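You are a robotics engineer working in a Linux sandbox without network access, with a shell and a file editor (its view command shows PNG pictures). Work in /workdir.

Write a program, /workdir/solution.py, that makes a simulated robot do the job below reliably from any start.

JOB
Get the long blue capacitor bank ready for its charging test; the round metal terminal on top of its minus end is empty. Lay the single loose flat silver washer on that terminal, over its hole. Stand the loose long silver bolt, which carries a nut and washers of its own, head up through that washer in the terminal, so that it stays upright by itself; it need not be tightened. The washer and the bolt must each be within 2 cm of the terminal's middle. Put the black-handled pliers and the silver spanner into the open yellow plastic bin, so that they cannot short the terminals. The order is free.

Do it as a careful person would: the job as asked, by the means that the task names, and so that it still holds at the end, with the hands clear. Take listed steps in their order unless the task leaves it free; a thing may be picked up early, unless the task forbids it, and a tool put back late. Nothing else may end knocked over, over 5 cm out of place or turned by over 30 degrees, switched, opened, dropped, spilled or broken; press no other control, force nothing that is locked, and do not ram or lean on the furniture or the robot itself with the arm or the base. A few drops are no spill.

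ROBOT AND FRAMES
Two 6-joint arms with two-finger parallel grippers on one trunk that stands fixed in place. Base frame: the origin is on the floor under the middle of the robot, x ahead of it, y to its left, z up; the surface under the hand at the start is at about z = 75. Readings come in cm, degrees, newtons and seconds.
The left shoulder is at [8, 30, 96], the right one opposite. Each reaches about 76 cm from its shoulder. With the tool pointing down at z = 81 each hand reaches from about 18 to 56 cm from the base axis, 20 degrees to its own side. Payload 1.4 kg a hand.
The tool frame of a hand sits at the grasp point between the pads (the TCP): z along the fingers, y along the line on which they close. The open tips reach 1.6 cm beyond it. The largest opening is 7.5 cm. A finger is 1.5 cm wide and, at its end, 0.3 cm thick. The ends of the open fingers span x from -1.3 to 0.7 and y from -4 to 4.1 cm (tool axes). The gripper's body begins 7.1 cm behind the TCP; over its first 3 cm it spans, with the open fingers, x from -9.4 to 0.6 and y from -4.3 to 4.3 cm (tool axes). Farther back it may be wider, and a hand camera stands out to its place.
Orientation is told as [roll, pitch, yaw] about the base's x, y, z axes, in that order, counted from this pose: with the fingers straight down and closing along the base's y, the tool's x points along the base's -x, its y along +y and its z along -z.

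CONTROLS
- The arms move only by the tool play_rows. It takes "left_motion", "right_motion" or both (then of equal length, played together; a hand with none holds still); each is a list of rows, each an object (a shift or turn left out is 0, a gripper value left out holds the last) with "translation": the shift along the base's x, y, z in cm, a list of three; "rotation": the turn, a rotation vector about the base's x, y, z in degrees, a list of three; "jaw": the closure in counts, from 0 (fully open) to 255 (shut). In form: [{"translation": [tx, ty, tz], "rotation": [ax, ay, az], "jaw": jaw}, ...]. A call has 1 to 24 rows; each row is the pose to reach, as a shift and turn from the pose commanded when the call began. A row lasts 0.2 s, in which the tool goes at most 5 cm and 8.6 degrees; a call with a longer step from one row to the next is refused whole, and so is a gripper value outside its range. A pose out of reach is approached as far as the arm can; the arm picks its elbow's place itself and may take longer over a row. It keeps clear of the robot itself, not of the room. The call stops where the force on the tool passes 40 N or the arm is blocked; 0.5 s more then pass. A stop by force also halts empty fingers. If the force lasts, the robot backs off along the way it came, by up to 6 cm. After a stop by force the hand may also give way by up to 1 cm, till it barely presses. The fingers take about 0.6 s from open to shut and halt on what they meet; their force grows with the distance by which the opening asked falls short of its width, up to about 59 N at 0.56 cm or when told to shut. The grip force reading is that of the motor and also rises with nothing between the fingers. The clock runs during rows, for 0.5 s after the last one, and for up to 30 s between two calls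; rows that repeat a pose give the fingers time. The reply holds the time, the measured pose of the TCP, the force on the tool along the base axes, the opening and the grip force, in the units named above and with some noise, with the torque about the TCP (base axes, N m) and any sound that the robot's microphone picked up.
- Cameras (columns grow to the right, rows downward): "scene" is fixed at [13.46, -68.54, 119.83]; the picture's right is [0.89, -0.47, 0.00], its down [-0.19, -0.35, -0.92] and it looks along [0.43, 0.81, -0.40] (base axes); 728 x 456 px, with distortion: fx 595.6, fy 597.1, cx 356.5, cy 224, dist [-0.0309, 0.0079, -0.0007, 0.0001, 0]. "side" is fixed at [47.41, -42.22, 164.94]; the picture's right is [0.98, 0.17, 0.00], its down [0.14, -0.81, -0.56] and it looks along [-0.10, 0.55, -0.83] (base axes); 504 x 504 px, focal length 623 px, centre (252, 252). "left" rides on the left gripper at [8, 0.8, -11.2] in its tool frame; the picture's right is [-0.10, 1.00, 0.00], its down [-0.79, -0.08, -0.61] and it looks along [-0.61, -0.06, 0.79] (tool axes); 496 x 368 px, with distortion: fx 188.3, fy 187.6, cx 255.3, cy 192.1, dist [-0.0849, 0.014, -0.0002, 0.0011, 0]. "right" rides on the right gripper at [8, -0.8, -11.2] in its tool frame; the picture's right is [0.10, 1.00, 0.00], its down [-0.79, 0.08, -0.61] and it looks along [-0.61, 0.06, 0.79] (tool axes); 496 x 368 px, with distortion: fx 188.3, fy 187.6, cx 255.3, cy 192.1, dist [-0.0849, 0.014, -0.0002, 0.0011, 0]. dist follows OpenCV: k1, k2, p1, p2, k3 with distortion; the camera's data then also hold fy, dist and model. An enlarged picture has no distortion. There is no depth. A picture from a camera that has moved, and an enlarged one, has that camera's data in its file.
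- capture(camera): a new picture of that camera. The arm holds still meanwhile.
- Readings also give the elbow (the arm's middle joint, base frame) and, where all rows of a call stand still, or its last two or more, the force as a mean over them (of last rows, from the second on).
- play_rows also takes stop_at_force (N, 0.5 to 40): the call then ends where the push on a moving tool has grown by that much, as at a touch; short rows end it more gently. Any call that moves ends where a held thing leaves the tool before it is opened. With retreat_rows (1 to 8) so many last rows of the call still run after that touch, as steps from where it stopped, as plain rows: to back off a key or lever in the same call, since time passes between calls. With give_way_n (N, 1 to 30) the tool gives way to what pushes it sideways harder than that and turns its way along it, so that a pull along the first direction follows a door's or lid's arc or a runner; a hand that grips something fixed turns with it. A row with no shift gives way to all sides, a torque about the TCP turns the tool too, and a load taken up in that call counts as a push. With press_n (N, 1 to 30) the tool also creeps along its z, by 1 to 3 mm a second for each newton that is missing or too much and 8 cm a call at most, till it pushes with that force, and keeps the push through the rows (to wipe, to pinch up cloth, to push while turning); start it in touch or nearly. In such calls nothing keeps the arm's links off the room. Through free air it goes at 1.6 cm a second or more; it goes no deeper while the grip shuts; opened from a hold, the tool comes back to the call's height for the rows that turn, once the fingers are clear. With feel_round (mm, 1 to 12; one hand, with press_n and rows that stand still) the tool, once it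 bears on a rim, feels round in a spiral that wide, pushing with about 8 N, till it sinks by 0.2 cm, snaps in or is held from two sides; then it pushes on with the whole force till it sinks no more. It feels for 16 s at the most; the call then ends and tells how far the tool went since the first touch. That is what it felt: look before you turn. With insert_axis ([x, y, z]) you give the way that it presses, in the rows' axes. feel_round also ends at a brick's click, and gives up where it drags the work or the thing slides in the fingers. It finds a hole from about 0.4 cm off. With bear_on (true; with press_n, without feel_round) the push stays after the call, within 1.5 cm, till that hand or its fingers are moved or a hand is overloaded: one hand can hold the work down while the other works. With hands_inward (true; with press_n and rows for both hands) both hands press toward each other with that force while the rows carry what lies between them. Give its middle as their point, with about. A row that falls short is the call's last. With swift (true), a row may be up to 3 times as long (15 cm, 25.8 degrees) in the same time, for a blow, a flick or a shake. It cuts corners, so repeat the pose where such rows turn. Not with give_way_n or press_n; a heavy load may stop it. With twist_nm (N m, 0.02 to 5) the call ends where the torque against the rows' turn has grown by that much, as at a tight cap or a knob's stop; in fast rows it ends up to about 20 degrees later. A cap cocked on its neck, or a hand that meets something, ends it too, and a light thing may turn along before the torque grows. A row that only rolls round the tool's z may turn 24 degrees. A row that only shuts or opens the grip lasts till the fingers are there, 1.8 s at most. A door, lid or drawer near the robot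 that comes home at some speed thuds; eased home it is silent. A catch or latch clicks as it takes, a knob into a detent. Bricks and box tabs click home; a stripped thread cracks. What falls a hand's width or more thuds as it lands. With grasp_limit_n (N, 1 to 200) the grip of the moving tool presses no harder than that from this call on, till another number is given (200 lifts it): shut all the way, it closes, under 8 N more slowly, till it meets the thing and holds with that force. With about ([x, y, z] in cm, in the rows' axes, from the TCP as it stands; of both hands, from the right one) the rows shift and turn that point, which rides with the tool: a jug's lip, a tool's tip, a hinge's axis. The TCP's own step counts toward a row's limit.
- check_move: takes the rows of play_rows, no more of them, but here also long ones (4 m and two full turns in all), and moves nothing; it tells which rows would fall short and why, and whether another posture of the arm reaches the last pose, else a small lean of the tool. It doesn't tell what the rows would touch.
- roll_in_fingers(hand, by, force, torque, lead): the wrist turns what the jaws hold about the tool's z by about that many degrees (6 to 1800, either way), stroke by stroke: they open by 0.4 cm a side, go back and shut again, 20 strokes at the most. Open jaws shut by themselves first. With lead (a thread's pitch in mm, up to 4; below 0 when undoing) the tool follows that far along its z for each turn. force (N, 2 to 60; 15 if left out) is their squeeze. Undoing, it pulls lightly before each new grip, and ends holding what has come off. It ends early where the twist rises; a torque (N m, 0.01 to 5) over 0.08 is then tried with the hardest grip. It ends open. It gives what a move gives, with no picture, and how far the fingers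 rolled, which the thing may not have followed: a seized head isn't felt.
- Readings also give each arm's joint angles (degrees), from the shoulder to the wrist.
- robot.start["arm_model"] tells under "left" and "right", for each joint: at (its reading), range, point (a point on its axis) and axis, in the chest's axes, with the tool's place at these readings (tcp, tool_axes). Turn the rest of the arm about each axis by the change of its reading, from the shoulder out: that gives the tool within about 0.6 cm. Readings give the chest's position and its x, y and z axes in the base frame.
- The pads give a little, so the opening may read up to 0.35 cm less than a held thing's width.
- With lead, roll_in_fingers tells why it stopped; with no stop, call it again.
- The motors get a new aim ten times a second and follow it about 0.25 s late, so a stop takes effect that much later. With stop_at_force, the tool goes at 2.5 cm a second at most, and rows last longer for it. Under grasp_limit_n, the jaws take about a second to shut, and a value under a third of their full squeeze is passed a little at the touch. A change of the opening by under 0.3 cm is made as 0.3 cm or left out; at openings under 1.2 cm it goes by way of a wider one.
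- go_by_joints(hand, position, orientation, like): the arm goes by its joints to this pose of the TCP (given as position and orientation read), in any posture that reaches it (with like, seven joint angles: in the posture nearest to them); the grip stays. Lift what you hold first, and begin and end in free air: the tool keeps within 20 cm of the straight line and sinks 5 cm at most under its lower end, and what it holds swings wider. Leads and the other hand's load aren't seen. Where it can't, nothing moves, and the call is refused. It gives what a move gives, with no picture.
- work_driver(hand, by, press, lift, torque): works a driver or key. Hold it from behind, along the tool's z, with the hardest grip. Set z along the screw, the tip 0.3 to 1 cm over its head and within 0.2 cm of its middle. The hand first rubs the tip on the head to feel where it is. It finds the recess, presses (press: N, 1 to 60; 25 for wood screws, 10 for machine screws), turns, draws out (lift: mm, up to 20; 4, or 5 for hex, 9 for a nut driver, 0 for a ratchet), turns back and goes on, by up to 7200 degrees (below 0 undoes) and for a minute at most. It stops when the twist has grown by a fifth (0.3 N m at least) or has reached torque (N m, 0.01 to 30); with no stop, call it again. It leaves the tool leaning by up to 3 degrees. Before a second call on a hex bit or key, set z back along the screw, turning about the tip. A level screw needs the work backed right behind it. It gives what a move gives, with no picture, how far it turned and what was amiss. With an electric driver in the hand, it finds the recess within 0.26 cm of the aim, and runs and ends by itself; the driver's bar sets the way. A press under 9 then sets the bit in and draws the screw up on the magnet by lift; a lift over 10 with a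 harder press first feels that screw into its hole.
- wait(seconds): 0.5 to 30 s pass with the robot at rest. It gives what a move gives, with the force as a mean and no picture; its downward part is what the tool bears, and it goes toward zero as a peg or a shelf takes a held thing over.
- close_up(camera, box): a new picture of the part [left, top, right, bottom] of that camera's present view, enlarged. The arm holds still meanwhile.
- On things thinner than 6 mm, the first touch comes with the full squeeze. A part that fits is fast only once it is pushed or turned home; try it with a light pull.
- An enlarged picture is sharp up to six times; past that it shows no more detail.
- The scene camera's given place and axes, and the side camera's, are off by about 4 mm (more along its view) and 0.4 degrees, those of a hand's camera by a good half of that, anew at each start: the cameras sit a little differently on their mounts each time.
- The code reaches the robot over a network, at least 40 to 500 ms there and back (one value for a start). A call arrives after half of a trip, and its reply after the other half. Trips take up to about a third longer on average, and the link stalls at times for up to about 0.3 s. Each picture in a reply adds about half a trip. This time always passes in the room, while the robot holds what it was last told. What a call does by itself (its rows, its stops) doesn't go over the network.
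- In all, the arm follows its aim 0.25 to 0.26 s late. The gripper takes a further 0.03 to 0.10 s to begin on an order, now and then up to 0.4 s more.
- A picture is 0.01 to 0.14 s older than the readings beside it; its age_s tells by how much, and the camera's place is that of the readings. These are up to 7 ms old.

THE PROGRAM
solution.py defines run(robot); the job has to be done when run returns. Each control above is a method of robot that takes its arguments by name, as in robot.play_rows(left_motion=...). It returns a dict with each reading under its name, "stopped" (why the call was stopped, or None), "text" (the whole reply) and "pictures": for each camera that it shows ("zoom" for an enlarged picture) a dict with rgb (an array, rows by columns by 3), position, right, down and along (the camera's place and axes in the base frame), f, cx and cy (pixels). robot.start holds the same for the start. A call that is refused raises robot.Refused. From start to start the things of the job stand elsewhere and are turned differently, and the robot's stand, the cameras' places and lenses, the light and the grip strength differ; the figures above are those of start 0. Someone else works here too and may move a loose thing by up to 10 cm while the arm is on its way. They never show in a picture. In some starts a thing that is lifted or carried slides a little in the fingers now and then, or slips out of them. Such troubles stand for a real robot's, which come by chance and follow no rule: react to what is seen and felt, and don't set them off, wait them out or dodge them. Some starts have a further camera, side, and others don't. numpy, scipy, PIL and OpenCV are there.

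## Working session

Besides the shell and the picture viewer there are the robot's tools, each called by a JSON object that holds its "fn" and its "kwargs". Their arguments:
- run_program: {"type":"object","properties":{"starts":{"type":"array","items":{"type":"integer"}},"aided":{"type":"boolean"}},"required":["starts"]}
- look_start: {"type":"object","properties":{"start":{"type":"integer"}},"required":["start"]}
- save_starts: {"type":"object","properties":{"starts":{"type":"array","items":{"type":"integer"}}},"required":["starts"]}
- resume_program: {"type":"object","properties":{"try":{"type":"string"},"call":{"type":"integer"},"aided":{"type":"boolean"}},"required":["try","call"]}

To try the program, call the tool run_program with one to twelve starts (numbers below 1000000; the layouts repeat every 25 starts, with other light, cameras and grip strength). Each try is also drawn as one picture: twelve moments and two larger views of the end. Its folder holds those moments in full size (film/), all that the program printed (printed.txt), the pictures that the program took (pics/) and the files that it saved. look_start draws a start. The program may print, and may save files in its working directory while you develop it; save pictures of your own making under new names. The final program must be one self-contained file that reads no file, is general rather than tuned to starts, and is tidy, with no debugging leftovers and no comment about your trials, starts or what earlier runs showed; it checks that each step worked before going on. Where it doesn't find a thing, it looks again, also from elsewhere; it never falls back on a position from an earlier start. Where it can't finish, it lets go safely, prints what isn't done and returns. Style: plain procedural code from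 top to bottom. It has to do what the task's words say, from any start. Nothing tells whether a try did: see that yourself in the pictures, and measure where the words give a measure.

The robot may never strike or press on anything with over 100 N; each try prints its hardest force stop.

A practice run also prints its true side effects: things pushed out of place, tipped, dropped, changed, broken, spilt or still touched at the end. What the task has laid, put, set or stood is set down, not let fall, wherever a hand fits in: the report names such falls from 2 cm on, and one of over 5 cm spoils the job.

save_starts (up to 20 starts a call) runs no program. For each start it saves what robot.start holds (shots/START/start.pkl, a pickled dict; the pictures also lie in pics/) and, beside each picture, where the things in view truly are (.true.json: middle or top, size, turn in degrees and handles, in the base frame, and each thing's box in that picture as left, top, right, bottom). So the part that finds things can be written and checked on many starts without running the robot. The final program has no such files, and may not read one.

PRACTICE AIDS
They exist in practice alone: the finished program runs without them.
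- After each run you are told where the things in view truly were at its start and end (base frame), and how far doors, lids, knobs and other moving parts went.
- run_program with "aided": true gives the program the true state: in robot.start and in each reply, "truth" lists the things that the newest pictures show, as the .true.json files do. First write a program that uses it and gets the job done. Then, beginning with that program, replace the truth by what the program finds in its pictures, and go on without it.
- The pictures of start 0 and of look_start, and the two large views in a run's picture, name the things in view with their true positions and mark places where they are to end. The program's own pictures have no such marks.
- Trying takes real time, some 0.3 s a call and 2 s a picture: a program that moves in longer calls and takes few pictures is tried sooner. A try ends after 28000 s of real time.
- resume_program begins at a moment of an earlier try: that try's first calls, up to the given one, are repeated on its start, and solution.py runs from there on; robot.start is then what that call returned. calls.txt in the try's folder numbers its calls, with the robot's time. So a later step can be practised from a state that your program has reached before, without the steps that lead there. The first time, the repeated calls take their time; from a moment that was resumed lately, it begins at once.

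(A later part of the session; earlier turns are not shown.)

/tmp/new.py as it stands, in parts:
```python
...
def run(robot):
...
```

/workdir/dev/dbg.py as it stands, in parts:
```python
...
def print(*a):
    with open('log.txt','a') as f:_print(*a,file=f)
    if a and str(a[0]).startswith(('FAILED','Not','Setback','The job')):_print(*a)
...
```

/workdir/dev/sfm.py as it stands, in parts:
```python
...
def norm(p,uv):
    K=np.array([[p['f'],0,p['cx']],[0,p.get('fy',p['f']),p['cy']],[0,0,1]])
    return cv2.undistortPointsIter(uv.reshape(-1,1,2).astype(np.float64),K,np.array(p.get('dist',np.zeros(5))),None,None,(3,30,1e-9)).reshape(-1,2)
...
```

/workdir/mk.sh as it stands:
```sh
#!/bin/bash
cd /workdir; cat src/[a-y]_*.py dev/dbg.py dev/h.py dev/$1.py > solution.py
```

```bash
cd /workdir && ls runs/056_start215/ && ls runs/056_start215/pics | grep png | wc -l && cat tools/sheet.py && ls runs/056_start215/pics | grep png | tr '\n' ' '; grep -n -v -E "play_rows$|wait$|close_up$|capture$" runs/056_start215/calls.txt | head
```

```text
calls.txt
film
film.png
pics
printed.txt
solution.py
162
import sys,glob,cv2,numpy as np
run,a,b=sys.argv[1],int(sys.argv[2]),int(sys.argv[3]);w=int(sys.argv[5]) if len(sys.argv)>5 else 310
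ims=[]
for f in sorted(glob.glob(f'/workdir/runs/{run}/pics/*.png')):
    n=int(f.split('/')[-1].split('_')[0])
    if a<=n<=b:
        im=cv2.resize(cv2.imread(f),(w,w*368//496),interpolation=cv2.INTER_AREA);cv2.putText(im,str(n),(3,14),0,.5,(0,255,255),1);ims.append(im)
c=1550//w
while len(ims)%c:ims.append(ims[0]*0)
cv2.imwrite(sys.argv[4],np.vstack([np.hstack(ims[i:i+c]) for i in range(0,len(ims),c)]))
000_left.png 000_right.png 000_scene.png 000_side.png 008_left.png 012_left.png 015_left.png 018_zoom.png 022_left.png 025_left.png 029_left.png 031_zoom.png 036_left.png 038_zoom.png 042_left.png 045_left.png 049_left.png 055_right.png 060_right.png 065_right.png 067_zoom.png 071_right.png 075_right.png 079_right.png 083_zoom.png 088_right.png 090_zoom.png 094_right.png 097_right.png 101_right.png 108_zoom.png 115_zoom.png 120_zoom.png 124_zoom.png 129_zoom.png 140_zoom.png 144_zoom.png 150_zoom.png 152_zoom.png 162_zoom.png 168_zoom.png 173_zoom.png 176_zoom.png 179_zoom.png 189_zoom.png 195_zoom.png 201_zoom.png 203_zoom.png 214_zoom.png 220_zoom.png 223_zoom.png 227_zoom.png 230_zoom.png 233_zoom.png 238_zoom.png 242_zoom.png 251_zoom.png 262_zoom.png 277_zoom.png 283_zoom.png 288_zoom.png 292_zoom.png 302_zoom.png 306_zoom.png 321_zoom.png 324_zoom.png 327_zoom.png 330_zoom.png 333_zoom.png 338_zoom.png 344_zoom.png 353_zoom.png 369_zoom.png 373_zoom.png 377_zoom.png 380_zoom.png 390_zoom.png 405_zoom.png 408_zoom.png 426_left.png 429_left.png 432_left.png 434_zoom.png 437_left.png 440_left.png 443_left.png 445_zoom.png 449_left.png 451_zoom.png 454_left.png 457_left.png 462_left.png 467_right.png 470_right.png 473_right.png 475_zoom.png 478_right.png 481_right.png 484_right.png 486_zoom.png 490_right.png 492_zoom.png 496_right.png 499_right.png 502_right.png 509_zoom.png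 527_left.png 530_left.png 533_left.png 535_zoom.png 538_left.png 541_left.png 544_left.png 546_zoom.png 549_left.png 552_zoom.png 555_left.png 558_left.png 562_left.png 567_right.png 570_right.png 573_right.png 575_zoom.png 578_right.png 581_right.png 584_right.png 586_zoom.png 589_right.png 591_zoom.png 595_right.png 598_right.png 601_right.png 608_zoom.png 611_zoom.png 629_left.png 632_left.png 635_left.png 637_zoom.png 640_left.png 643_left.png 646_left.png 648_zoom.png 651_left.png 653_zoom.png 657_left.png 660_left.png 663_left.png 669_right.png 672_right.png 675_right.png 677_zoom.png 680_right.png 683_right.png 686_right.png 688_zoom.png 691_right.png 693_zoom.png 696_right.png 699_right.png 702_right.png 710_zoom.png 712_zoom.png 
```

```bash
cd /workdir && python tools/sheet.py 056_start215 220 408 /tmp/a.png 255; sed -n '228,365p' runs/056_start215/calls.txt | awk '{printf "%s:%s:%s ", $1,$2,substr($4,1,5)}'
```

```text
228:480.1:play_ 229:483.4:play_ 230:485.4:play_ 231:487.1:play_ 232:489.1:play_ 233:490.1:play_ 234:492.1:play_ 235:493.8:play_ 236:497.8:play_ 237:499.1:wait 238:499.4:close 239:504.4:play_ 240:508.1:play_ 241:509.4:wait 242:510.7:wait 243:511.1:close 244:513.5:play_ 245:515.0:play_ 246:516.5:play_ 247:517.8:wait 248:518.1:close 249:520.1:play_ 250:521.6:play_ 251:522.9:wait 252:523.2:close 253:525.0:play_ 254:527.0:play_ 255:528.8:play_ 256:531.3:play_ 257:533.1:play_ 258:534.7:play_ 259:536.1:wait 260:537.4:wait 261:537.7:close 262:541.5:play_ 263:542.8:wait 264:544.1:wait 265:544.5:close 266:548.8:play_ 267:551.1:play_ 268:553.6:play_ 269:554.8:play_ 270:558.1:play_ 271:560.1:play_ 272:561.7:play_ 273:563.8:play_ 274:564.8:play_ 275:566.9:play_ 276:568.5:play_ 277:572.4:play_ 278:573.7:wait 279:574.0:close 280:576.9:play_ 281:578.2:wait 282:578.5:close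 283:581.3:play_ 284:582.6:wait 285:582.9:close 286:585.6:play_ 287:586.9:wait 288:587.2:close 289:594.6:play_ 290:595.9:wait 291:596.2:close 292:601.4:play_ 293:605.0:play_ 294:606.4:wait 295:606.7:close 296:609.0:play_ 297:610.5:play_ 298:611.9:play_ 299:613.2:wait 300:614.6:wait 301:614.9:close 302:616.8:play_ 303:618.2:play_ 304:619.7:play_ 305:621.1:play_ 306:622.7:play_ 307:624.4:play_ 308:625.8:play_ 309:627.1:wait 310:627.4:close 311:629.1:play_ 312:630.5:play_ 313:632.0:play_ 314:633.4:play_ 315:634.8:play_ 316:636.3:play_ 317:637.8:play_ 318:640.0:play_ 319:641.6:play_ 320:644.4:play_ 321:646.4:play_ 322:648.1:play_ 323:649.4:wait 324:650.7:wait 325:651.1:close 326:655.1:play_ 327:656.4:wait 328:657.8:wait 329:658.1:close 330:663.7:play_ 331:665.0:wait 332:666.3:wait 333:666.7:close 334:668.4:wait 335:668.8:close 336:671.4:play_ 337:673.0:play_ 338:674.5:play_ 339:676.0:play_ 340:677.4:play_ 341:679.7:play_ 342:681.0:wait 343:682.3:wait 344:683.6:wait 345:683.9:close 346:685.5:play_ 347:687.4:play_ 348:689.8:play_ 349:691.3:play_ 350:694.3:play_ 351:696.7:play_ 352:698.4:play_ 353:700.4:play_ 354:701.4:play_ 355:703.5:play_ 356:705.1:play_ 357:708.7:play_ 358:710.0:wait 359:710.3:close 360:713.2:play_ 361:714.5:wait 362:714.8:close 363:719.2:play_ 364:721.3:play_ 365:722.3:play_ 
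```

View /tmp/a.png

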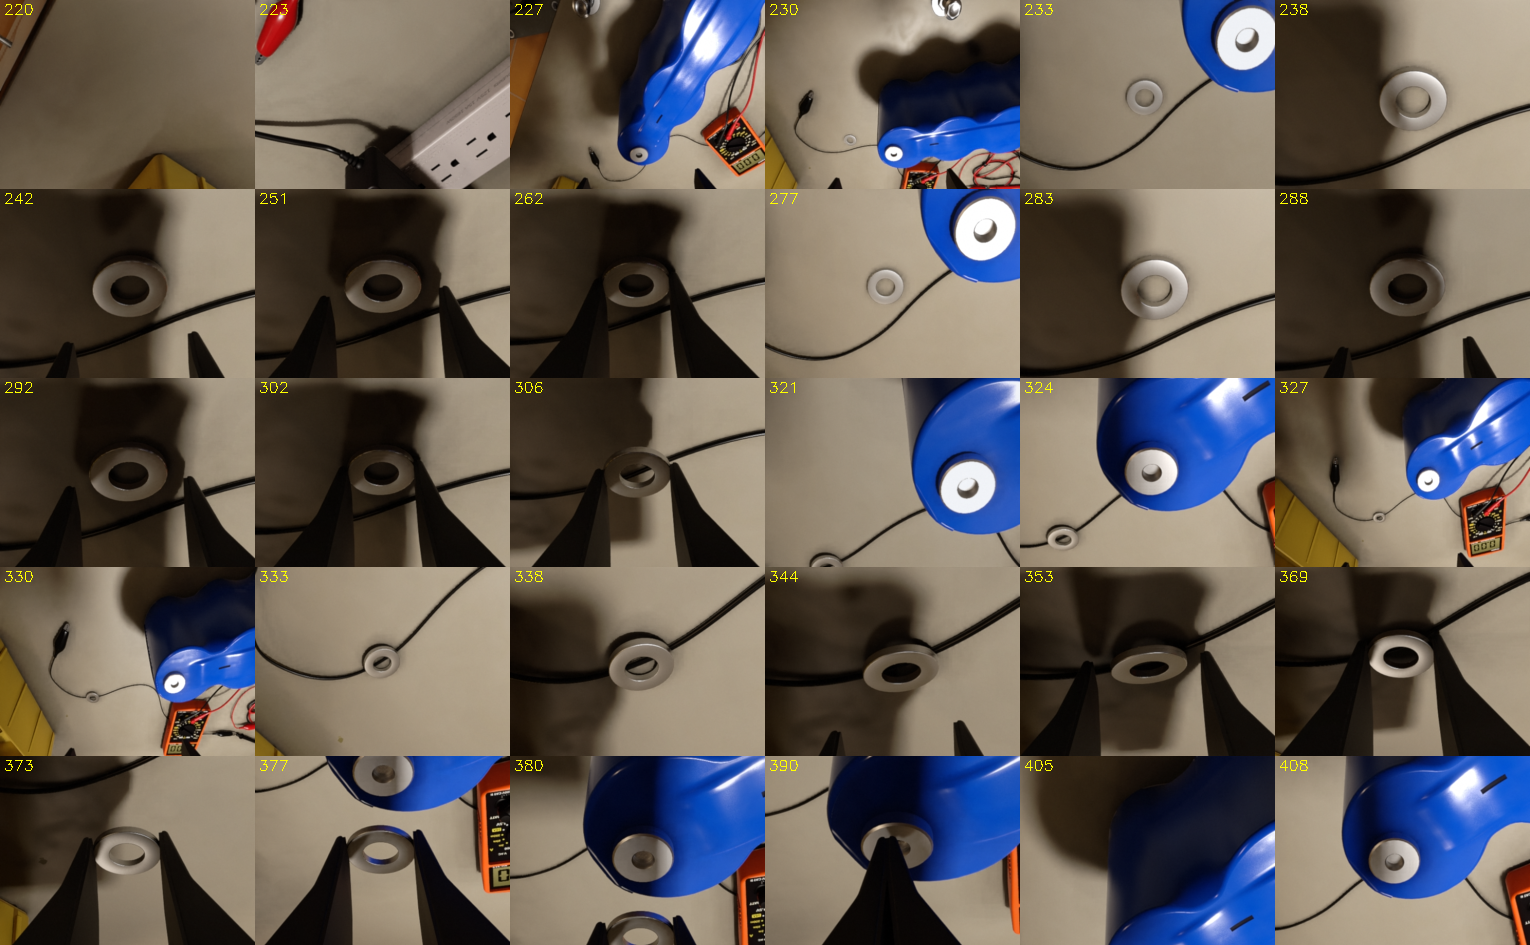

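```bash
cd /workdir && cp solution.py final_v2.py && ./mk.sh g1
```

```text
(no output)
```

{"fn": "run_program", "kwargs": {"starts": [215], "aided": true}}

```text
start 215: the program ran to its end; ended at 803 s after 407 calls; force stops 0; side effects: none; picture: runs/057_start215/film.png
truly, at the start (base frame, cm): washer middle [53.0, 5.0, 75.1], turned -90.0 degrees; supercapacitor bank middle [43.5, 29.9, 82.1], turned -82.0 degrees; minus terminal bolt middle [34.0, 20.0, 78.4], turned -90.0 degrees; pliers middle [38.8, 5.1, 75.6], turned 81.0 degrees; parts bin middle [53.0, -17.0, 81.2], turned -90.0 degrees; spanner middle [35.0, -14.8, 75.4], turned -111.0 degrees; minus terminal nut middle [34.0, 20.0, 76.5], turned to 90.0 degrees (shut 0.0, open 12470.0); minus terminal washer middle [34.0, 20.0, 75.8], slid to -0.02 (shut 0.0, open 4.3); marker pen middle [47.0, -39.0, 75.9], turned 7.0 degrees; plus terminal washer middle [41.3, 45.6, 89.4], slid to -0.0 (shut 0.0, open 2.7); plus spring washer middle [41.3, 45.6, 89.6], slid to 0.03 (shut 0.0, open 2.8); plus terminal nut middle [41.3, 45.6, 90.0], turned to 90.0 degrees (shut 0.0, open 7862.0); plus terminal bolt middle [41.3, 45.6, 91.1], turned -82.0 degrees; pen middle [45.0, -46.0, 75.5], turned -6.0 degrees; glass fuse middle [57.0, -28.5, 75.3], turned -65.0 degrees; unmarked bare wire end middle [48.9, 20.4, 75.1], turned -90.0 degrees
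truly, at the end (base frame, cm): washer middle [45.7, 13.4, 89.4], turned -95.0 degrees; supercapacitor bank middle [43.5, 29.9, 82.1], turned -82.0 degrees; minus terminal bolt middle [45.8, 13.3, 92.5], turned 93.0 degrees; pliers middle [52.5, -17.3, 76.3], turned -1.0 degrees; parts bin middle [53.1, -16.9, 81.2], turned -90.0 degrees; spanner middle [51.5, -19.5, 75.8], turned 174.0 degrees; plus terminal bolt middle [41.3, 45.6, 91.1], turned -82.0 degrees; plus terminal nut middle [41.3, 45.6, 90.0], turned to 90.0 degrees (shut 0.0, open 7862.0); plus spring washer middle [41.3, 45.6, 89.6], slid to 0.03 (shut 0.0, open 2.8); plus terminal washer middle [41.3, 45.6, 89.4], slid to -0.0 (shut 0.0, open 2.7); minus terminal nut middle [45.8, 13.3, 90.6], turned to 90.0 degrees (shut 0.0, open 12470.0); minus spring washer middle [45.8, 13.3, 90.1], slid to 0.03 (shut 0.0, open 4.4); minus terminal washer middle [45.8, 13.3, 89.9], slid to -0.02 (shut 0.0, open 4.3); marker pen middle [47.0, -39.0, 75.9], turned 7.0 degrees; pen middle [45.0, -46.0, 75.5], turned -6.0 degrees; adapter plus wire middle [51.4, 39.0, 75.4]
truly, parts that move: minus terminal nut turns from 0 (shut) to 12470 (open) degrees: 90 at the start, 90 to 90 on the way, 90 at the end; minus terminal washer slides from 0 (shut) to 43 (open) mm: -0.2 at the start, -0.2 to -0.2 on the way, -0.2 at the end; plus terminal washer slides from 0 (shut) to 27 (open) mm: -0 at the start, -0 to -0 on the way, -0 at the end; plus spring washer slides from 0 (shut) to 28 (open) mm: 0.3 at the start, 0.3 to 0.3 on the way, 0.3 at the end; plus terminal nut turns from 0 (shut) to 7862 (open) degrees: 90 at the start, 90 to 90 on the way, 90 at the end; pliers handle turns from 0 (shut) to 34 (open) degrees: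 5 at the start, -0 to 5 on the way, 0 at the end; black alligator clip lever turns from 0 (shut) to 38 (open) degrees: -0 at the start, -0 to -0 on the way, -0 at the end; minus spring washer slides from 0 (shut) to 44 (open) mm: 0.3 at the start, 0.3 to 0.3 on the way, 0.3 at the end
The job is done.
```

```bash
cd /workdir && sed -n '/checkpoint pliers/,/checkpoint washer/p' runs/057_start215/log.txt | cut -c1-220; sed -n 1,6p runs/057_start215/log.txt | cut -c1-200; cat src/f_find.py
```

```text
checkpoint pliers call 191
  194 washer MISS 0.02 [37.94 -8.52 75.55  0.    0.    0.    0.  ] d [ 0.27 -0.68  0.3   0.  ] w 7.5 tip [33.   -2.59 99.46] [53.0, 5.0, 75.1] -90.0 0
  197 washer MISS 0.09 [55.58 55.93 75.55  0.    0.    0.    0.  ] d [1.24 0.6  0.3  0.  ] w 7.5 tip [46.04 50.65 99.42] [53.0, 5.0, 75.1] -90.0 0
  206 washer ok   0.56 [52.95  4.58 74.77  0.    0.    0.    0.  ] d [ 0.11 -0.42 -0.48  0.  ] w 7.5 tip [45.17  9.32 99.55] [53.0, 5.0, 75.1] -90.0 0
  plan [  0.   -9.1  16.8   0.    0.    0.    0.    0.  -12.2   0.    0. ] 1.1
  211 washer ok   0.45 [52.91  4.9  75.1   0.    0.    0.    0.  ] d [-0.04  0.32  0.33  0.  ] w 3.27 tip [53.08  4.38 80.94] [53.0, 5.0, 75.1] -90.0 0
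     settle 3 [-0.13  0.12 -0.15]
  217 washer ok   0.63 [52.95  5.02 75.15  0.    0.    0.    0.  ] d [0.04 0.12 0.05 0.  ] w 3.27 tip [53.01  4.74 77.26] [53.0, 5.0, 75.1] -90.0 0
     settle 7 [-0.05  0.1  -0.09]
  226 washer ok   0.63 [52.91  5.03 75.17  0.    0.    0.    0.  ] d [-0.04  0.01  0.02  0.  ] w 3.27 tip [52.99  4.94 75.41] [53.0, 5.0, 75.1] -90.0 0
     settle 7 [-0.1   0.08 -0.27]
  241 washer held 0.67 0.67 [52.91  5.02 75.05  0.01 -0.    0.    0.  ] w 2.28 in [0.26 0.03 1.35] [53.1, 4.9, 75.1] 0
GRIP [-0.22  0.03 -0.25] 0.25
  246 washer held 0.59 0.58 [52.94  5.01 77.77  0.    0.01  0.03  0.  ] w 2.28 in [0.23 0.01 1.42] [53.0, 5.0, 77.7] 0
  plan [  0.    0.    0.  -12.9   0.    0. ] 1.0
  250 washer held 0.70 0.70 [ 47.21  12.53  91.5   -0.    -0.02 -12.63   0.  ] w 2.28 in [0.17 0.02 1.54] [47.0, 12.5, 91.5] 1
  252 terminal ok   0.65 [45.93 13.41 89.3   0.    0.    0.    0.  ] d [ 0.11  0.2  -0.11  0.  ] w 2.28 tip [46.94 12.63 91.36] [43.5, 29.9, 82.1] -82.0 0
  plan [  0.    0.    0.  -10.8   0.    0. ] 1.3
     settle 7 [0.12 0.02 0.09]
  263 seat 0.59 0.49 [45.78 13.41 89.52] [ 0.07 -0.04] [45.7, 13.4, 89.5]
  267 seat 0.60 0.43 [45.68 13.32 89.62] [ 0.1  -0.07] [45.7, 13.4, 89.4]
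checkpoint washer call 269
matches [832, 620]
  85 terminal ok   0.63 [45.82 13.21 89.42  0.    0.    0.    0.  ] d [-0.52 -0.16  0.12  0.  ] w 7.5 tip [43.21 14.56 99.53] [43.5, 29.9, 82.1] -82.0 0
bank [ 43.48  29.84  75.     0.     0.   278.     0.  ] bin [ 52.95 -17.    74.72   0.     0.   179.85   0.  ]
checkpoint mapped call 87
  90 spanner ok   0.42 [ 34.97 -14.47  75.23   0.     0.   248.61   0.  ] d [-0.03  0.2  -0.17  0.61] w 7.5 tip [ 31.88 -16.38  99.4 ] [35.0, -14.8, 75.4] -111.0 1
  plan [   1.2 -143.7   28.2   -1.4   -1.6    0.5    2.2    0.   -13.1    0.2    7.7] 0.6


# ---------------------------------------------------------------- searching the bench

PLAN_CORNER, PLAN_SIZE = np.array([16.0, -50.0]), (58, 115)     # the part of the bench that is searched


def plan_pixels(view, height, scale):
    """Where the cells of a plan of the bench, at a height, lie in a view."""
    cells = np.moveaxis(np.mgrid[:PLAN_SIZE[0] + 1, :PLAN_SIZE[1] + 1], 0, -1) + PLAN_CORNER
    pixels = np.float32(project(view, np.dstack([cells, np.full(cells.shape[:2], height)])))
    rows, columns = np.float32(np.mgrid[:PLAN_SIZE[0] * scale, :PLAN_SIZE[1] * scale] / scale)
    return cv2.remap(pixels, columns, rows, cv2.INTER_LINEAR)


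def yellow(rgb):
    red, green, blue = np.moveaxis(cv2.blur(rgb, (3, 3)) + 2.0, -1, 0)
    return (blue < 0.5 * green) & (green > 0.4 * red + 1.2 * np.minimum(blue, 0.2 * red)) & (green < 1.15 * red)


def blue(rgb):
    red, green, blue = np.moveaxis(cv2.blur(rgb, (3, 3)) + 2.0, -1, 0)
    return (blue > 1.3 * red) & (blue > 1.15 * green)


def footprint(views, colour, size):
    """The likeliest place of an upright block of a colour and size, as (score, values)."""
    layers = [np.dstack([colour(view.rgb) * own_hand_mask(view), own_hand_mask(view)]) for view in views]
    solid = 1.0
    for level in np.linspace(1.0, size[2] - 1.0, 4):
        votes = sum(sample(layer, plan_pixels(view, BENCH + level, 2)) / 255 for view, layer in zip(views, layers))
        solid = np.minimum(solid, votes[..., 0] / (votes[..., 1] + 0.5))
    cells, places = np.moveaxis(np.mgrid[-46:47, -46:47], 0, -1) / 2, []
    for angle in range(0, 180, 2):
        outside = (np.abs(cells @ turn([0, 0, angle])[:2, :2]) - np.array(size[:2]) / 2).max(2)
        body, margin = np.clip(0.5 - 2 * outside, 0, 1), (outside > 0.5) & (outside < 3)
        stencil = body / body.sum() - margin / margin.sum()
        scores = cv2.filter2D(solid ** 2, -1, stencil, borderType=cv2.BORDER_REPLICATE)
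        cell = np.unravel_index(scores.argmax(), scores.shape)
        places.append((scores[cell], np.r_[np.array(cell) / 2 + PLAN_CORNER, BENCH, 0, 0, angle, 0]))
    return max(places, key=lambda place: place[0])


def plan_edges(views, height, scale):
    """The edges that the views agree on in a level plane."""
    total, weights = 0, 0.5
    for view in views:
        pixels = plan_pixels(view, height, scale)
        weight = sample(np.float32(cv2.erode(own_hand_mask(view), None, borderValue=0) > 0), pixels)
        detail = np.abs(np.linalg.det(np.stack(np.gradient(pixels, axis=(0, 1)), axis=-1)))
        weight *= np.minimum(detail, 1.5)
        if height < BENCH + 3:
            weight *= 1 - sample(np.float32(yellow(view.rgb) | blue(view.rgb)), pixels)
        total = total + edge_field(sample(view.rgb, pixels), 0.8) * weight[..., None]
        weights = weights + weight
    return cv2.GaussianBlur(total / weights[..., None], (0, 0), 0.8)


def search(views, thing, floor, near=None, scale=6):
    """The likeliest places, the best first, of a thing that rests at the height of a floor, maybe near a spot."""
    if not views:
        return []
    overhead = SimpleNamespace(position=np.array([-300.0, 0.0, 1000.0]))
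    disc = cv2.getStructuringElement(cv2.MORPH_ELLIPSE, (9, 9))
    fields, best, best_heading = {}, -1, 0
    for angle in thing.headings:
        lines = thing.outline(np.array([0, 0, thing.height, 0, 0, angle, 0], float), overhead)
        lines = lines[np.abs(unit(lines[:, 0] - lines[:, 1])[:, 2]) < 0.35]
        x, y = (lines[:, 1, :2] - lines[:, 0, :2]).T
        normals = np.c_[x * x - y * y, -2 * x * y] / np.hypot(x, y)[:, None]
        levels, scores = np.round(lines[:, 0, 2] / 3), 0
        for level in set(levels):
            own = levels == level
            if level not in fields:
                field = plan_edges(views, floor + lines[own, :, 2].mean(), scale)
                fields[level] = *cv2.split(field), (field ** 2).sum(2)
            half = int(np.abs(lines[own, :, :2]).max() * scale) + scale
            stencil = np.zeros((2 * half + 1, 2 * half + 1, 3), np.float32)
            cells = np.rint(np.linspace(*lines[own, :, :2].swapaxes(0, 1), 9)[1::2] * scale).astype(int) + half
            np.add.at(stencil[..., :2], (cells[..., 0], cells[..., 1]), normals[own] / 4)
            stencil[..., 2] = cv2.dilate(np.float32(stencil.any(2)), disc)
            sums = [cv2.filter2D(fields[level][k], -1, stencil[..., k]) for k in range(3)]
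            scores += (sums[0] + sums[1]) / np.sqrt(sums[2] / stencil[..., 2].sum() + 0.05 ** 2)
        scores /= np.hypot(x, y).sum()
        best_heading, best = np.where(scores > best, angle, best_heading), np.maximum(scores, best)
    if near is not None:
        away = np.moveaxis(np.indices(best.shape), 0, -1) / scale + PLAN_CORNER - near[:2]
        best = best * np.exp(-(away ** 2).sum(2) / 30 ** 2)
    peaks = np.argwhere(best == cv2.dilate(best, np.ones((2 * scale + 1,) * 2, np.uint8)))
    return [np.r_[np.array(cell) / scale + PLAN_CORNER, floor + thing.height, 0, 0, best_heading[cell], 0]
            for cell in sorted(map(tuple, peaks), key=lambda cell: -best[cell])[:16]]
```

```bash
cd /workdir && python - <<'EOF'
import cv2,numpy as np,glob
def tile(run,n):
    im=cv2.imread(glob.glob(f'runs/{run}/pics/{n:03d}_*.png')[0]).astype(float)
    im=np.uint8(255*(im/255)**0.55)[70:290,110:390]
    im=cv2.resize(im,None,fx=1.38,fy=1.38,interpolation=cv2.INTER_CUBIC);cv2.putText(im,run[:3]+' '+str(n),(3,14),0,.5,(0,255,255),1);return im
names=sorted(int(f.split('/')[-1][:3]) for f in glob.glob('runs/057_start215/pics/*.png'));print(names[40:60])
a=[tile('056_start215',n) for n in (251,262,302,306,353,369,373,377)]
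k=[n for n in names if 250<n<310];print(k)
a+=[tile('057_start215',n) for n in k[1:5]]
cv2.imwrite('/tmp/a.png',np.vstack([np.hstack(a[i:i+4]) for i in (0,4,8)]))
EOF
```

```text
[178, 183, 186, 190, 200, 205, 211, 214, 225, 231, 234, 237, 240, 244, 249, 255, 265, 281, 286, 290]
[255, 265, 281, 286, 290, 293, 304, 308]
```

View /tmp/a.png

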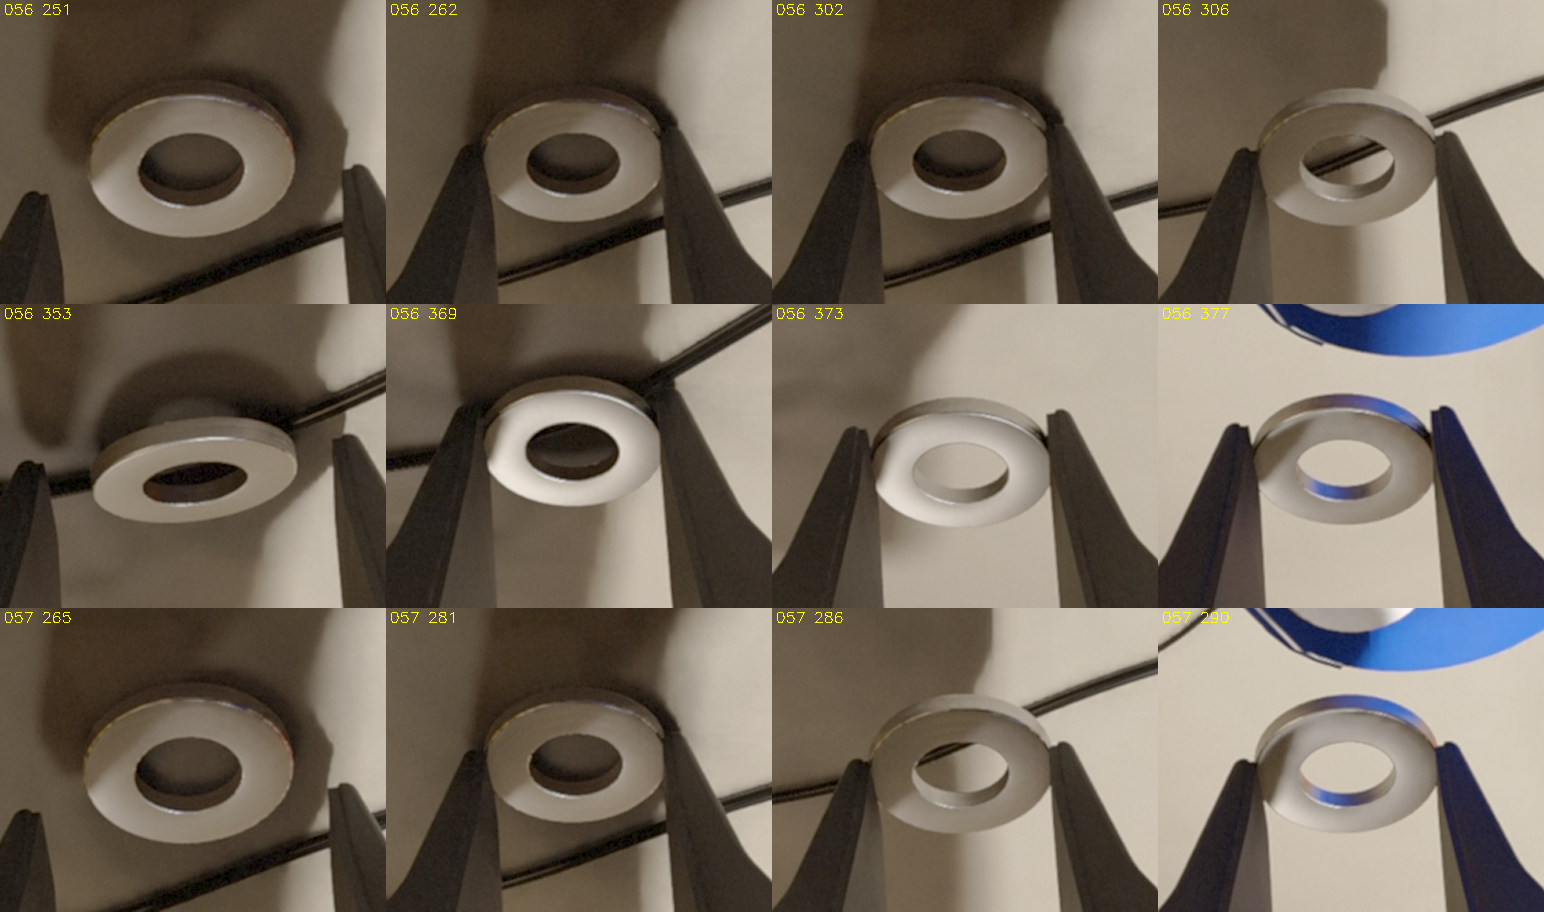

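```bash
cd /workdir && cat > /tmp/slide.py <<'EOF'
import glob,re,numpy as np,sys
for f in sorted(glob.glob('/workdir/runs/'+sys.argv[1]+'*/log.txt')):
    out=[];last=None
    for l in open(f):
        m=re.match(r'\s+(\d+) (.*?) held.* w ([\d.]+) in \[(.*?)\]',l)
        if 'left the tool' in l and 'call' in l:out.append('DROP');last=None
        if re.match(r'\s+\d+ (spanner|pliers|washer|bolt) ok',l):last=None
        if m:
            q=np.array(m[4].split(),float)
            if last and last[0]==m[2]:out.append('%.2f'%np.linalg.norm(q-last[1]))
            else:out.append('|'+m[2][:2])
            last=(m[2],q)
    if out:print(f[14:-8],' '.join(out))
EOF
python /tmp/slide.py '0[345]' | grep -E "sp" | cut -c1-200
```

```text
036_start11 |sp 0.20 0.29 |pl 0.07 0.10 |wa 0.02 0.15 |bo DROP |bo 0.06 0.12 0.11 0.18
036_start14 |sp 0.13 0.10 |pl 0.08 0.21 |wa 0.05 0.11 |bo 0.03 0.19 0.17 0.12
036_start15 |sp 0.31 0.35 |pl 0.05 0.15 |wa 0.07 0.03 |bo 0.09 0.07 0.19 0.18
036_start16 |sp 0.11 0.12 |pl 0.04 0.11 |wa 0.08 0.05 |bo 0.10 0.30 0.30 0.18
036_start18 |sp 0.04 0.11 |pl 0.12 0.13 |wa 0.03 0.14 |bo 0.04 0.24 0.18 0.15
036_start9 |sp DROP |sp 0.24 0.10 |pl 0.07 0.39 |wa 0.04 0.19 |bo 0.10 0.14 0.12 0.12
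037_start19 |sp 0.09 0.09 |pl 0.11 0.10 |wa 0.02 0.11 |bo 0.03 0.05 0.44 0.06 0.11 0.13
037_start20 |sp 0.24 0.48 |pl 0.10 0.09 |wa |wa 0.14 0.07 |bo 0.05 0.07 0.16 0.26
037_start21 |sp 0.17 0.09 |pl 0.12 0.06 |wa 0.05 0.06 |bo 0.10 DROP
037_start22 |sp 0.10 0.18 |pl 0.13 0.13 |wa 0.06 0.06 |bo 0.12 0.16 0.09 0.09
037_start23 |sp 0.20 0.33 |pl 0.11 0.11 |wa 0.03 0.17 |bo 0.05 0.10 0.08 0.05
037_start24 |sp 0.15 0.22 |pl 0.04 0.15 |wa 0.07 0.04 |bo 0.13 0.12 0.11 0.10
049_start103 |sp 0.11 0.10 |pl 0.10 0.09 |wa |wa 0.07 DROP |wa 0.00 0.00
049_start106 |sp 0.16 0.18 |pl 0.29 0.14 |wa 0.03 0.18 |bo 0.06 0.26 0.61 0.05 0.06 0.09 0.20 0.08 0.05 |wa 0.12 0.05 |bo 0.04 0.32 0.26 0.05
049_start107 |sp 0.12 0.50 |pl 0.17 0.16 |wa 0.01 DROP |wa 0.00 0.00 |wa |wa |wa |wa |wa |wa
054_start103 |sp 0.24 0.19 |pl 0.09 0.16 |wa |wa |wa |wa |wa 0.08 0.12 |bo 0.15 0.04 0.16 0.54
054_start108 |sp 0.26 0.04 |pl 0.44 0.34 |wa 0.02 0.04 |bo 0.02 0.19 0.15 0.12
054_start117 |sp 0.06 0.06 |pl 0.06 0.14 |wa 0.03 0.15 |bo 0.04 0.21 0.09 0.08
054_start120 |sp 0.25 0.31 |pl 0.04 0.02 |wa |wa 0.06 0.15 |bo 0.08 0.07 0.18 0.12
057_start215 |sp 0.15 0.24 |pl 0.14 0.09 |wa 0.08 0.13 |bo 0.06 0.13 0.17 0.09
```

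```bash
cd /workdir && sed -n '218,227p' runs/056_start215/calls.txt && cat > solution.py <<'EOF'
import numpy as np
def run(robot):
    def show(tag,r):print(tag,'t',r['t'],'w',r['left_width'],'F',r['left_gripper_force'],'z',r['left_position'][2],r['stopped'])
    show('start',{**robot.start,'stopped':None})
    def go(v,n):
        r=robot.play_rows(left_motion=[{'translation':list(np.array(v)*k/n)} for k in range(1,n+1)]);show('move',r);return r['left_width']>1.5 and not r['stopped']
    if not go([0,0,4.],10):return
    for k in range(8):
        for v in ([0,0,6.],[0,0,-6.]):
            if not go(v,3):return
        r=robot.wait(seconds=2);show('wait',r)
EOF
```

```text
218 459.9 s play_rows
219 462.3 s play_rows
220 464.2 s play_rows
221 465.8 s play_rows
222 467.1 s wait
223 468.4 s wait
224 468.7 s close_up
225 473.3 s play_rows
226 475.2 s play_rows
227 477.7 s play_rows
```

{"fn": "resume_program", "kwargs": {"try": "056_start215", "call": 223}}

```text
start 215: the program ran to its end; ended at 473 s after 2 calls; force stops 0; side effects: none; picture: runs/058_start215/film.png
truly, at the start (base frame, cm): washer middle [53.0, 5.0, 75.1], turned -90.0 degrees; supercapacitor bank middle [43.5, 29.9, 82.1], turned -82.0 degrees; minus terminal bolt middle [34.0, 20.0, 78.4], turned -90.0 degrees; pliers middle [38.8, 5.1, 75.6], turned 81.0 degrees; parts bin middle [53.0, -17.0, 81.2], turned -90.0 degrees; spanner middle [35.0, -14.8, 75.4], turned -111.0 degrees; minus terminal nut middle [34.0, 20.0, 76.5], turned to 90.0 degrees (shut 0.0, open 12470.0); minus terminal washer middle [34.0, 20.0, 75.8], slid to -0.02 (shut 0.0, open 4.3); marker pen middle [47.0, -39.0, 75.9], turned 7.0 degrees; plus terminal washer middle [41.3, 45.6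, 89.4], slid to -0.0 (shut 0.0, open 2.7); plus spring washer middle [41.3, 45.6, 89.6], slid to 0.03 (shut 0.0, open 2.8); plus terminal nut middle [41.3, 45.6, 90.0], turned to 90.0 degrees (shut 0.0, open 7862.0); plus terminal bolt middle [41.3, 45.6, 91.1], turned -82.0 degrees; pen middle [45.0, -46.0, 75.5], turned -6.0 degrees; glass fuse middle [57.0, -28.5, 75.3], turned -65.0 degrees; unmarked bare wire end middle [48.9, 20.4, 75.1], turned -90.0 degrees
truly, at the end (base frame, cm): washer middle [50.6, 6.3, 75.1], turned -90.0 degrees; supercapacitor bank middle [43.5, 29.9, 82.1], turned -82.0 degrees; minus terminal bolt middle [34.0, 20.0, 78.4], turned -90.0 degrees; pliers middle [52.8, -16.9, 76.3], turned 2.0 degrees; parts bin middle [53.1, -16.7, 81.2], turned -90.0 degrees; spanner middle [52.3, -19.3, 75.8], turned 173.0 degrees; black alligator clip middle [45.9, -0.7, 75.6], turned 138.0 degrees; black clip lead middle [58.7, 9.3, 75.2]; black alligator clip lever middle [45.2, -1.0, 75.6], turned to -0.0 degrees (shut 0.0, open 38.0); black banana plug middle [60.1, 18.2, 78.3], turned -97.0 degrees; unmarked bare wire end middle [48.9, 20.4, 75.1], turned -90.0 degrees; red banana plug middle [60.4, 20.1, 78.3], turned -97.0 degrees; multimeter range dial middle [64.4, 18.7, 78.4], turned to 54.0 degrees (shut 0.0, open 180.0); multimeter middle [66.1, 18.5, 76.6], turned -97.0 degrees; pliers handle middle [52.5, -15.1, 76.1], turned to 0.4 degrees (shut 0.0, open 34.0); black meter lead middle [56.6, 27.2, 76.2]
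truly, parts that move: minus terminal nut turns from 0 (shut) to 12470 (open) degrees: 90 at the start, 90 to 90 on the way, 90 at the end; minus terminal washer slides from 0 (shut) to 43 (open) mm: -0.2 at the start, -0.2 to -0.2 on the way, -0.2 at the end; plus terminal washer slides from 0 (shut) to 27 (open) mm: -0 at the start, -0 to -0 on the way, -0 at the end; plus spring washer slides from 0 (shut) to 28 (open) mm: 0.3 at the start, 0.3 to 0.3 on the way, 0.3 at the end; plus terminal nut turns from 0 (shut) to 7862 (open) degrees: 90 at the start, 90 to 90 on the way, 90 at the end; pliers handle turns from 0 (shut) to 34 (open) degrees: 5 at the start, -0 to 5 on the way, 0.4 at the end; black alligator clip lever turns from 0 (shut) to 38 (open) degrees: -0 at the start, -0 to -0 on the way, -0 at the end; fan rotor turns from 0 (shut) to 360 (open) degrees: -0 at the start, -0 to -0 on the way, -0 at the end
start t 468.4 w 2.28 F 10.6 z 76.63 None
move t 471.2 w 2.28 F 10.2 z 76.88 None
move t 472.9 w 1.2 F 0.0 z 82.89 stopped in row 3 (left hand): the held thing left the tool; the commanded pose is now the measured one
```

```bash
cd /workdir && cat > solution.py <<'EOF'
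import numpy as np
def run(robot):
    def show(tag,r):print(tag,'t',r['t'],'w',r['left_width'],'F',r['left_gripper_force'],'p',r['left_position'],r['left_orientation'],r['stopped'] and 'STOP')
    show('start',{**robot.start,'stopped':None})
    def go(v,n):
        r=robot.play_rows(left_motion=[{'translation':list(np.array(v)*k/n)} for k in range(1,n+1)]);show('move',r);return r['left_width']>1.5 and not r['stopped']
    if not go([0,0,4.],10):return
    for k in range(8):
        if not go([0,0,.7],2):return
        robot.close_up(camera='left',box=[190,130,320,226])
    for k in range(3):
        for v in ([0,0,6.],[0,0,-6.]):
            if not go(v,3):return
        r=robot.wait(seconds=2);show('wait',r)
EOF
```

```text
(no output)
```

{"fn": "resume_program", "kwargs": {"try": "056_start215", "call": 223}}

```text
start 215: the program ran to its end; ended at 474 s after 2 calls; force stops 0; side effects: none; picture: runs/059_start215/film.png
truly, at the start (base frame, cm): washer middle [53.0, 5.0, 75.1], turned -90.0 degrees; supercapacitor bank middle [43.5, 29.9, 82.1], turned -82.0 degrees; minus terminal bolt middle [34.0, 20.0, 78.4], turned -90.0 degrees; pliers middle [38.8, 5.1, 75.6], turned 81.0 degrees; parts bin middle [53.0, -17.0, 81.2], turned -90.0 degrees; spanner middle [35.0, -14.8, 75.4], turned -111.0 degrees; minus terminal nut middle [34.0, 20.0, 76.5], turned to 90.0 degrees (shut 0.0, open 12470.0); minus terminal washer middle [34.0, 20.0, 75.8], slid to -0.02 (shut 0.0, open 4.3); marker pen middle [47.0, -39.0, 75.9], turned 7.0 degrees; plus terminal washer middle [41.3, 45.6, 89.4], slid to -0.0 (shut 0.0, open 2.7); plus spring washer middle [41.3, 45.6, 89.6], slid to 0.03 (shut 0.0, open 2.8); plus terminal nut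 middle [41.3, 45.6, 90.0], turned to 90.0 degrees (shut 0.0, open 7862.0); plus terminal bolt middle [41.3, 45.6, 91.1], turned -82.0 degrees; pen middle [45.0, -46.0, 75.5], turned -6.0 degrees; glass fuse middle [57.0, -28.5, 75.3], turned -65.0 degrees; unmarked bare wire end middle [48.9, 20.4, 75.1], turned -90.0 degrees
truly, at the end (base frame, cm): washer middle [50.9, 6.2, 75.1], turned -86.0 degrees; supercapacitor bank middle [43.5, 29.9, 82.1], turned -82.0 degrees; minus terminal bolt middle [34.0, 20.0, 78.4], turned -90.0 degrees; pliers middle [52.8, -16.9, 76.3], turned 2.0 degrees; parts bin middle [53.1, -16.7, 81.2], turned -90.0 degrees; spanner middle [52.3, -19.3, 75.8], turned 173.0 degrees; black alligator clip middle [45.9, -0.7, 75.6], turned 138.0 degrees; black clip lead middle [58.7, 9.3, 75.2]; black alligator clip lever middle [45.2, -1.0, 75.6], turned to -0.0 degrees (shut 0.0, open 38.0); unmarked bare wire end middle [48.9, 20.4, 75.1], turned -90.0 degrees; black banana plug middle [60.1, 18.2, 78.3], turned -97.0 degrees; red banana plug middle [60.4, 20.1, 78.3], turned -97.0 degrees; multimeter range dial middle [64.4, 18.7, 78.4], turned to 54.0 degrees (shut 0.0, open 180.0); multimeter middle [66.1, 18.5, 76.6], turned -97.0 degrees; pliers handle middle [52.5, -15.1, 76.1], turned to 0.4 degrees (shut 0.0, open 34.0); black meter lead middle [56.6, 27.2, 76.2]
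truly, parts that move: minus terminal nut turns from 0 (shut) to 12470 (open) degrees: 90 at the start, 90 to 90 on the way, 90 at the end; minus terminal washer slides from 0 (shut) to 43 (open) mm: -0.2 at the start, -0.2 to -0.2 on the way, -0.2 at the end; plus terminal washer slides from 0 (shut) to 27 (open) mm: -0 at the start, -0 to -0 on the way, -0 at the end; plus spring washer slides from 0 (shut) to 28 (open) mm: 0.3 at the start, 0.3 to 0.3 on the way, 0.3 at the end; plus terminal nut turns from 0 (shut) to 7862 (open) degrees: 90 at the start, 90 to 90 on the way, 90 at the end; black alligator clip lever turns from 0 (shut) to 38 (open) degrees: -0 at the start, -0 to -0 on the way, -0 at the end; multimeter range dial turns from 0 (shut) to 180 (open) degrees: 54 at the start, 54 to 54 on the way, 54 at the end; pliers handle turns from 0 (shut) to 34 (open) degrees: 0.4 at the start, 0.4 to 0.4 on the way, 0.4 at the end
start t 468.4 w 2.28 F 10.6 p [53.0, 5.21, 76.63] [-0.5, -16.0, -9.6] None
move t 471.2 w 2.28 F 10.2 p [51.14, 6.27, 76.88] [1.1, -11.1, -9.9] None
move t 474.3 w 0.3 F 0.0 p [51.14, 6.31, 77.94] [1.2, -10.8, -9.9] STOP
```

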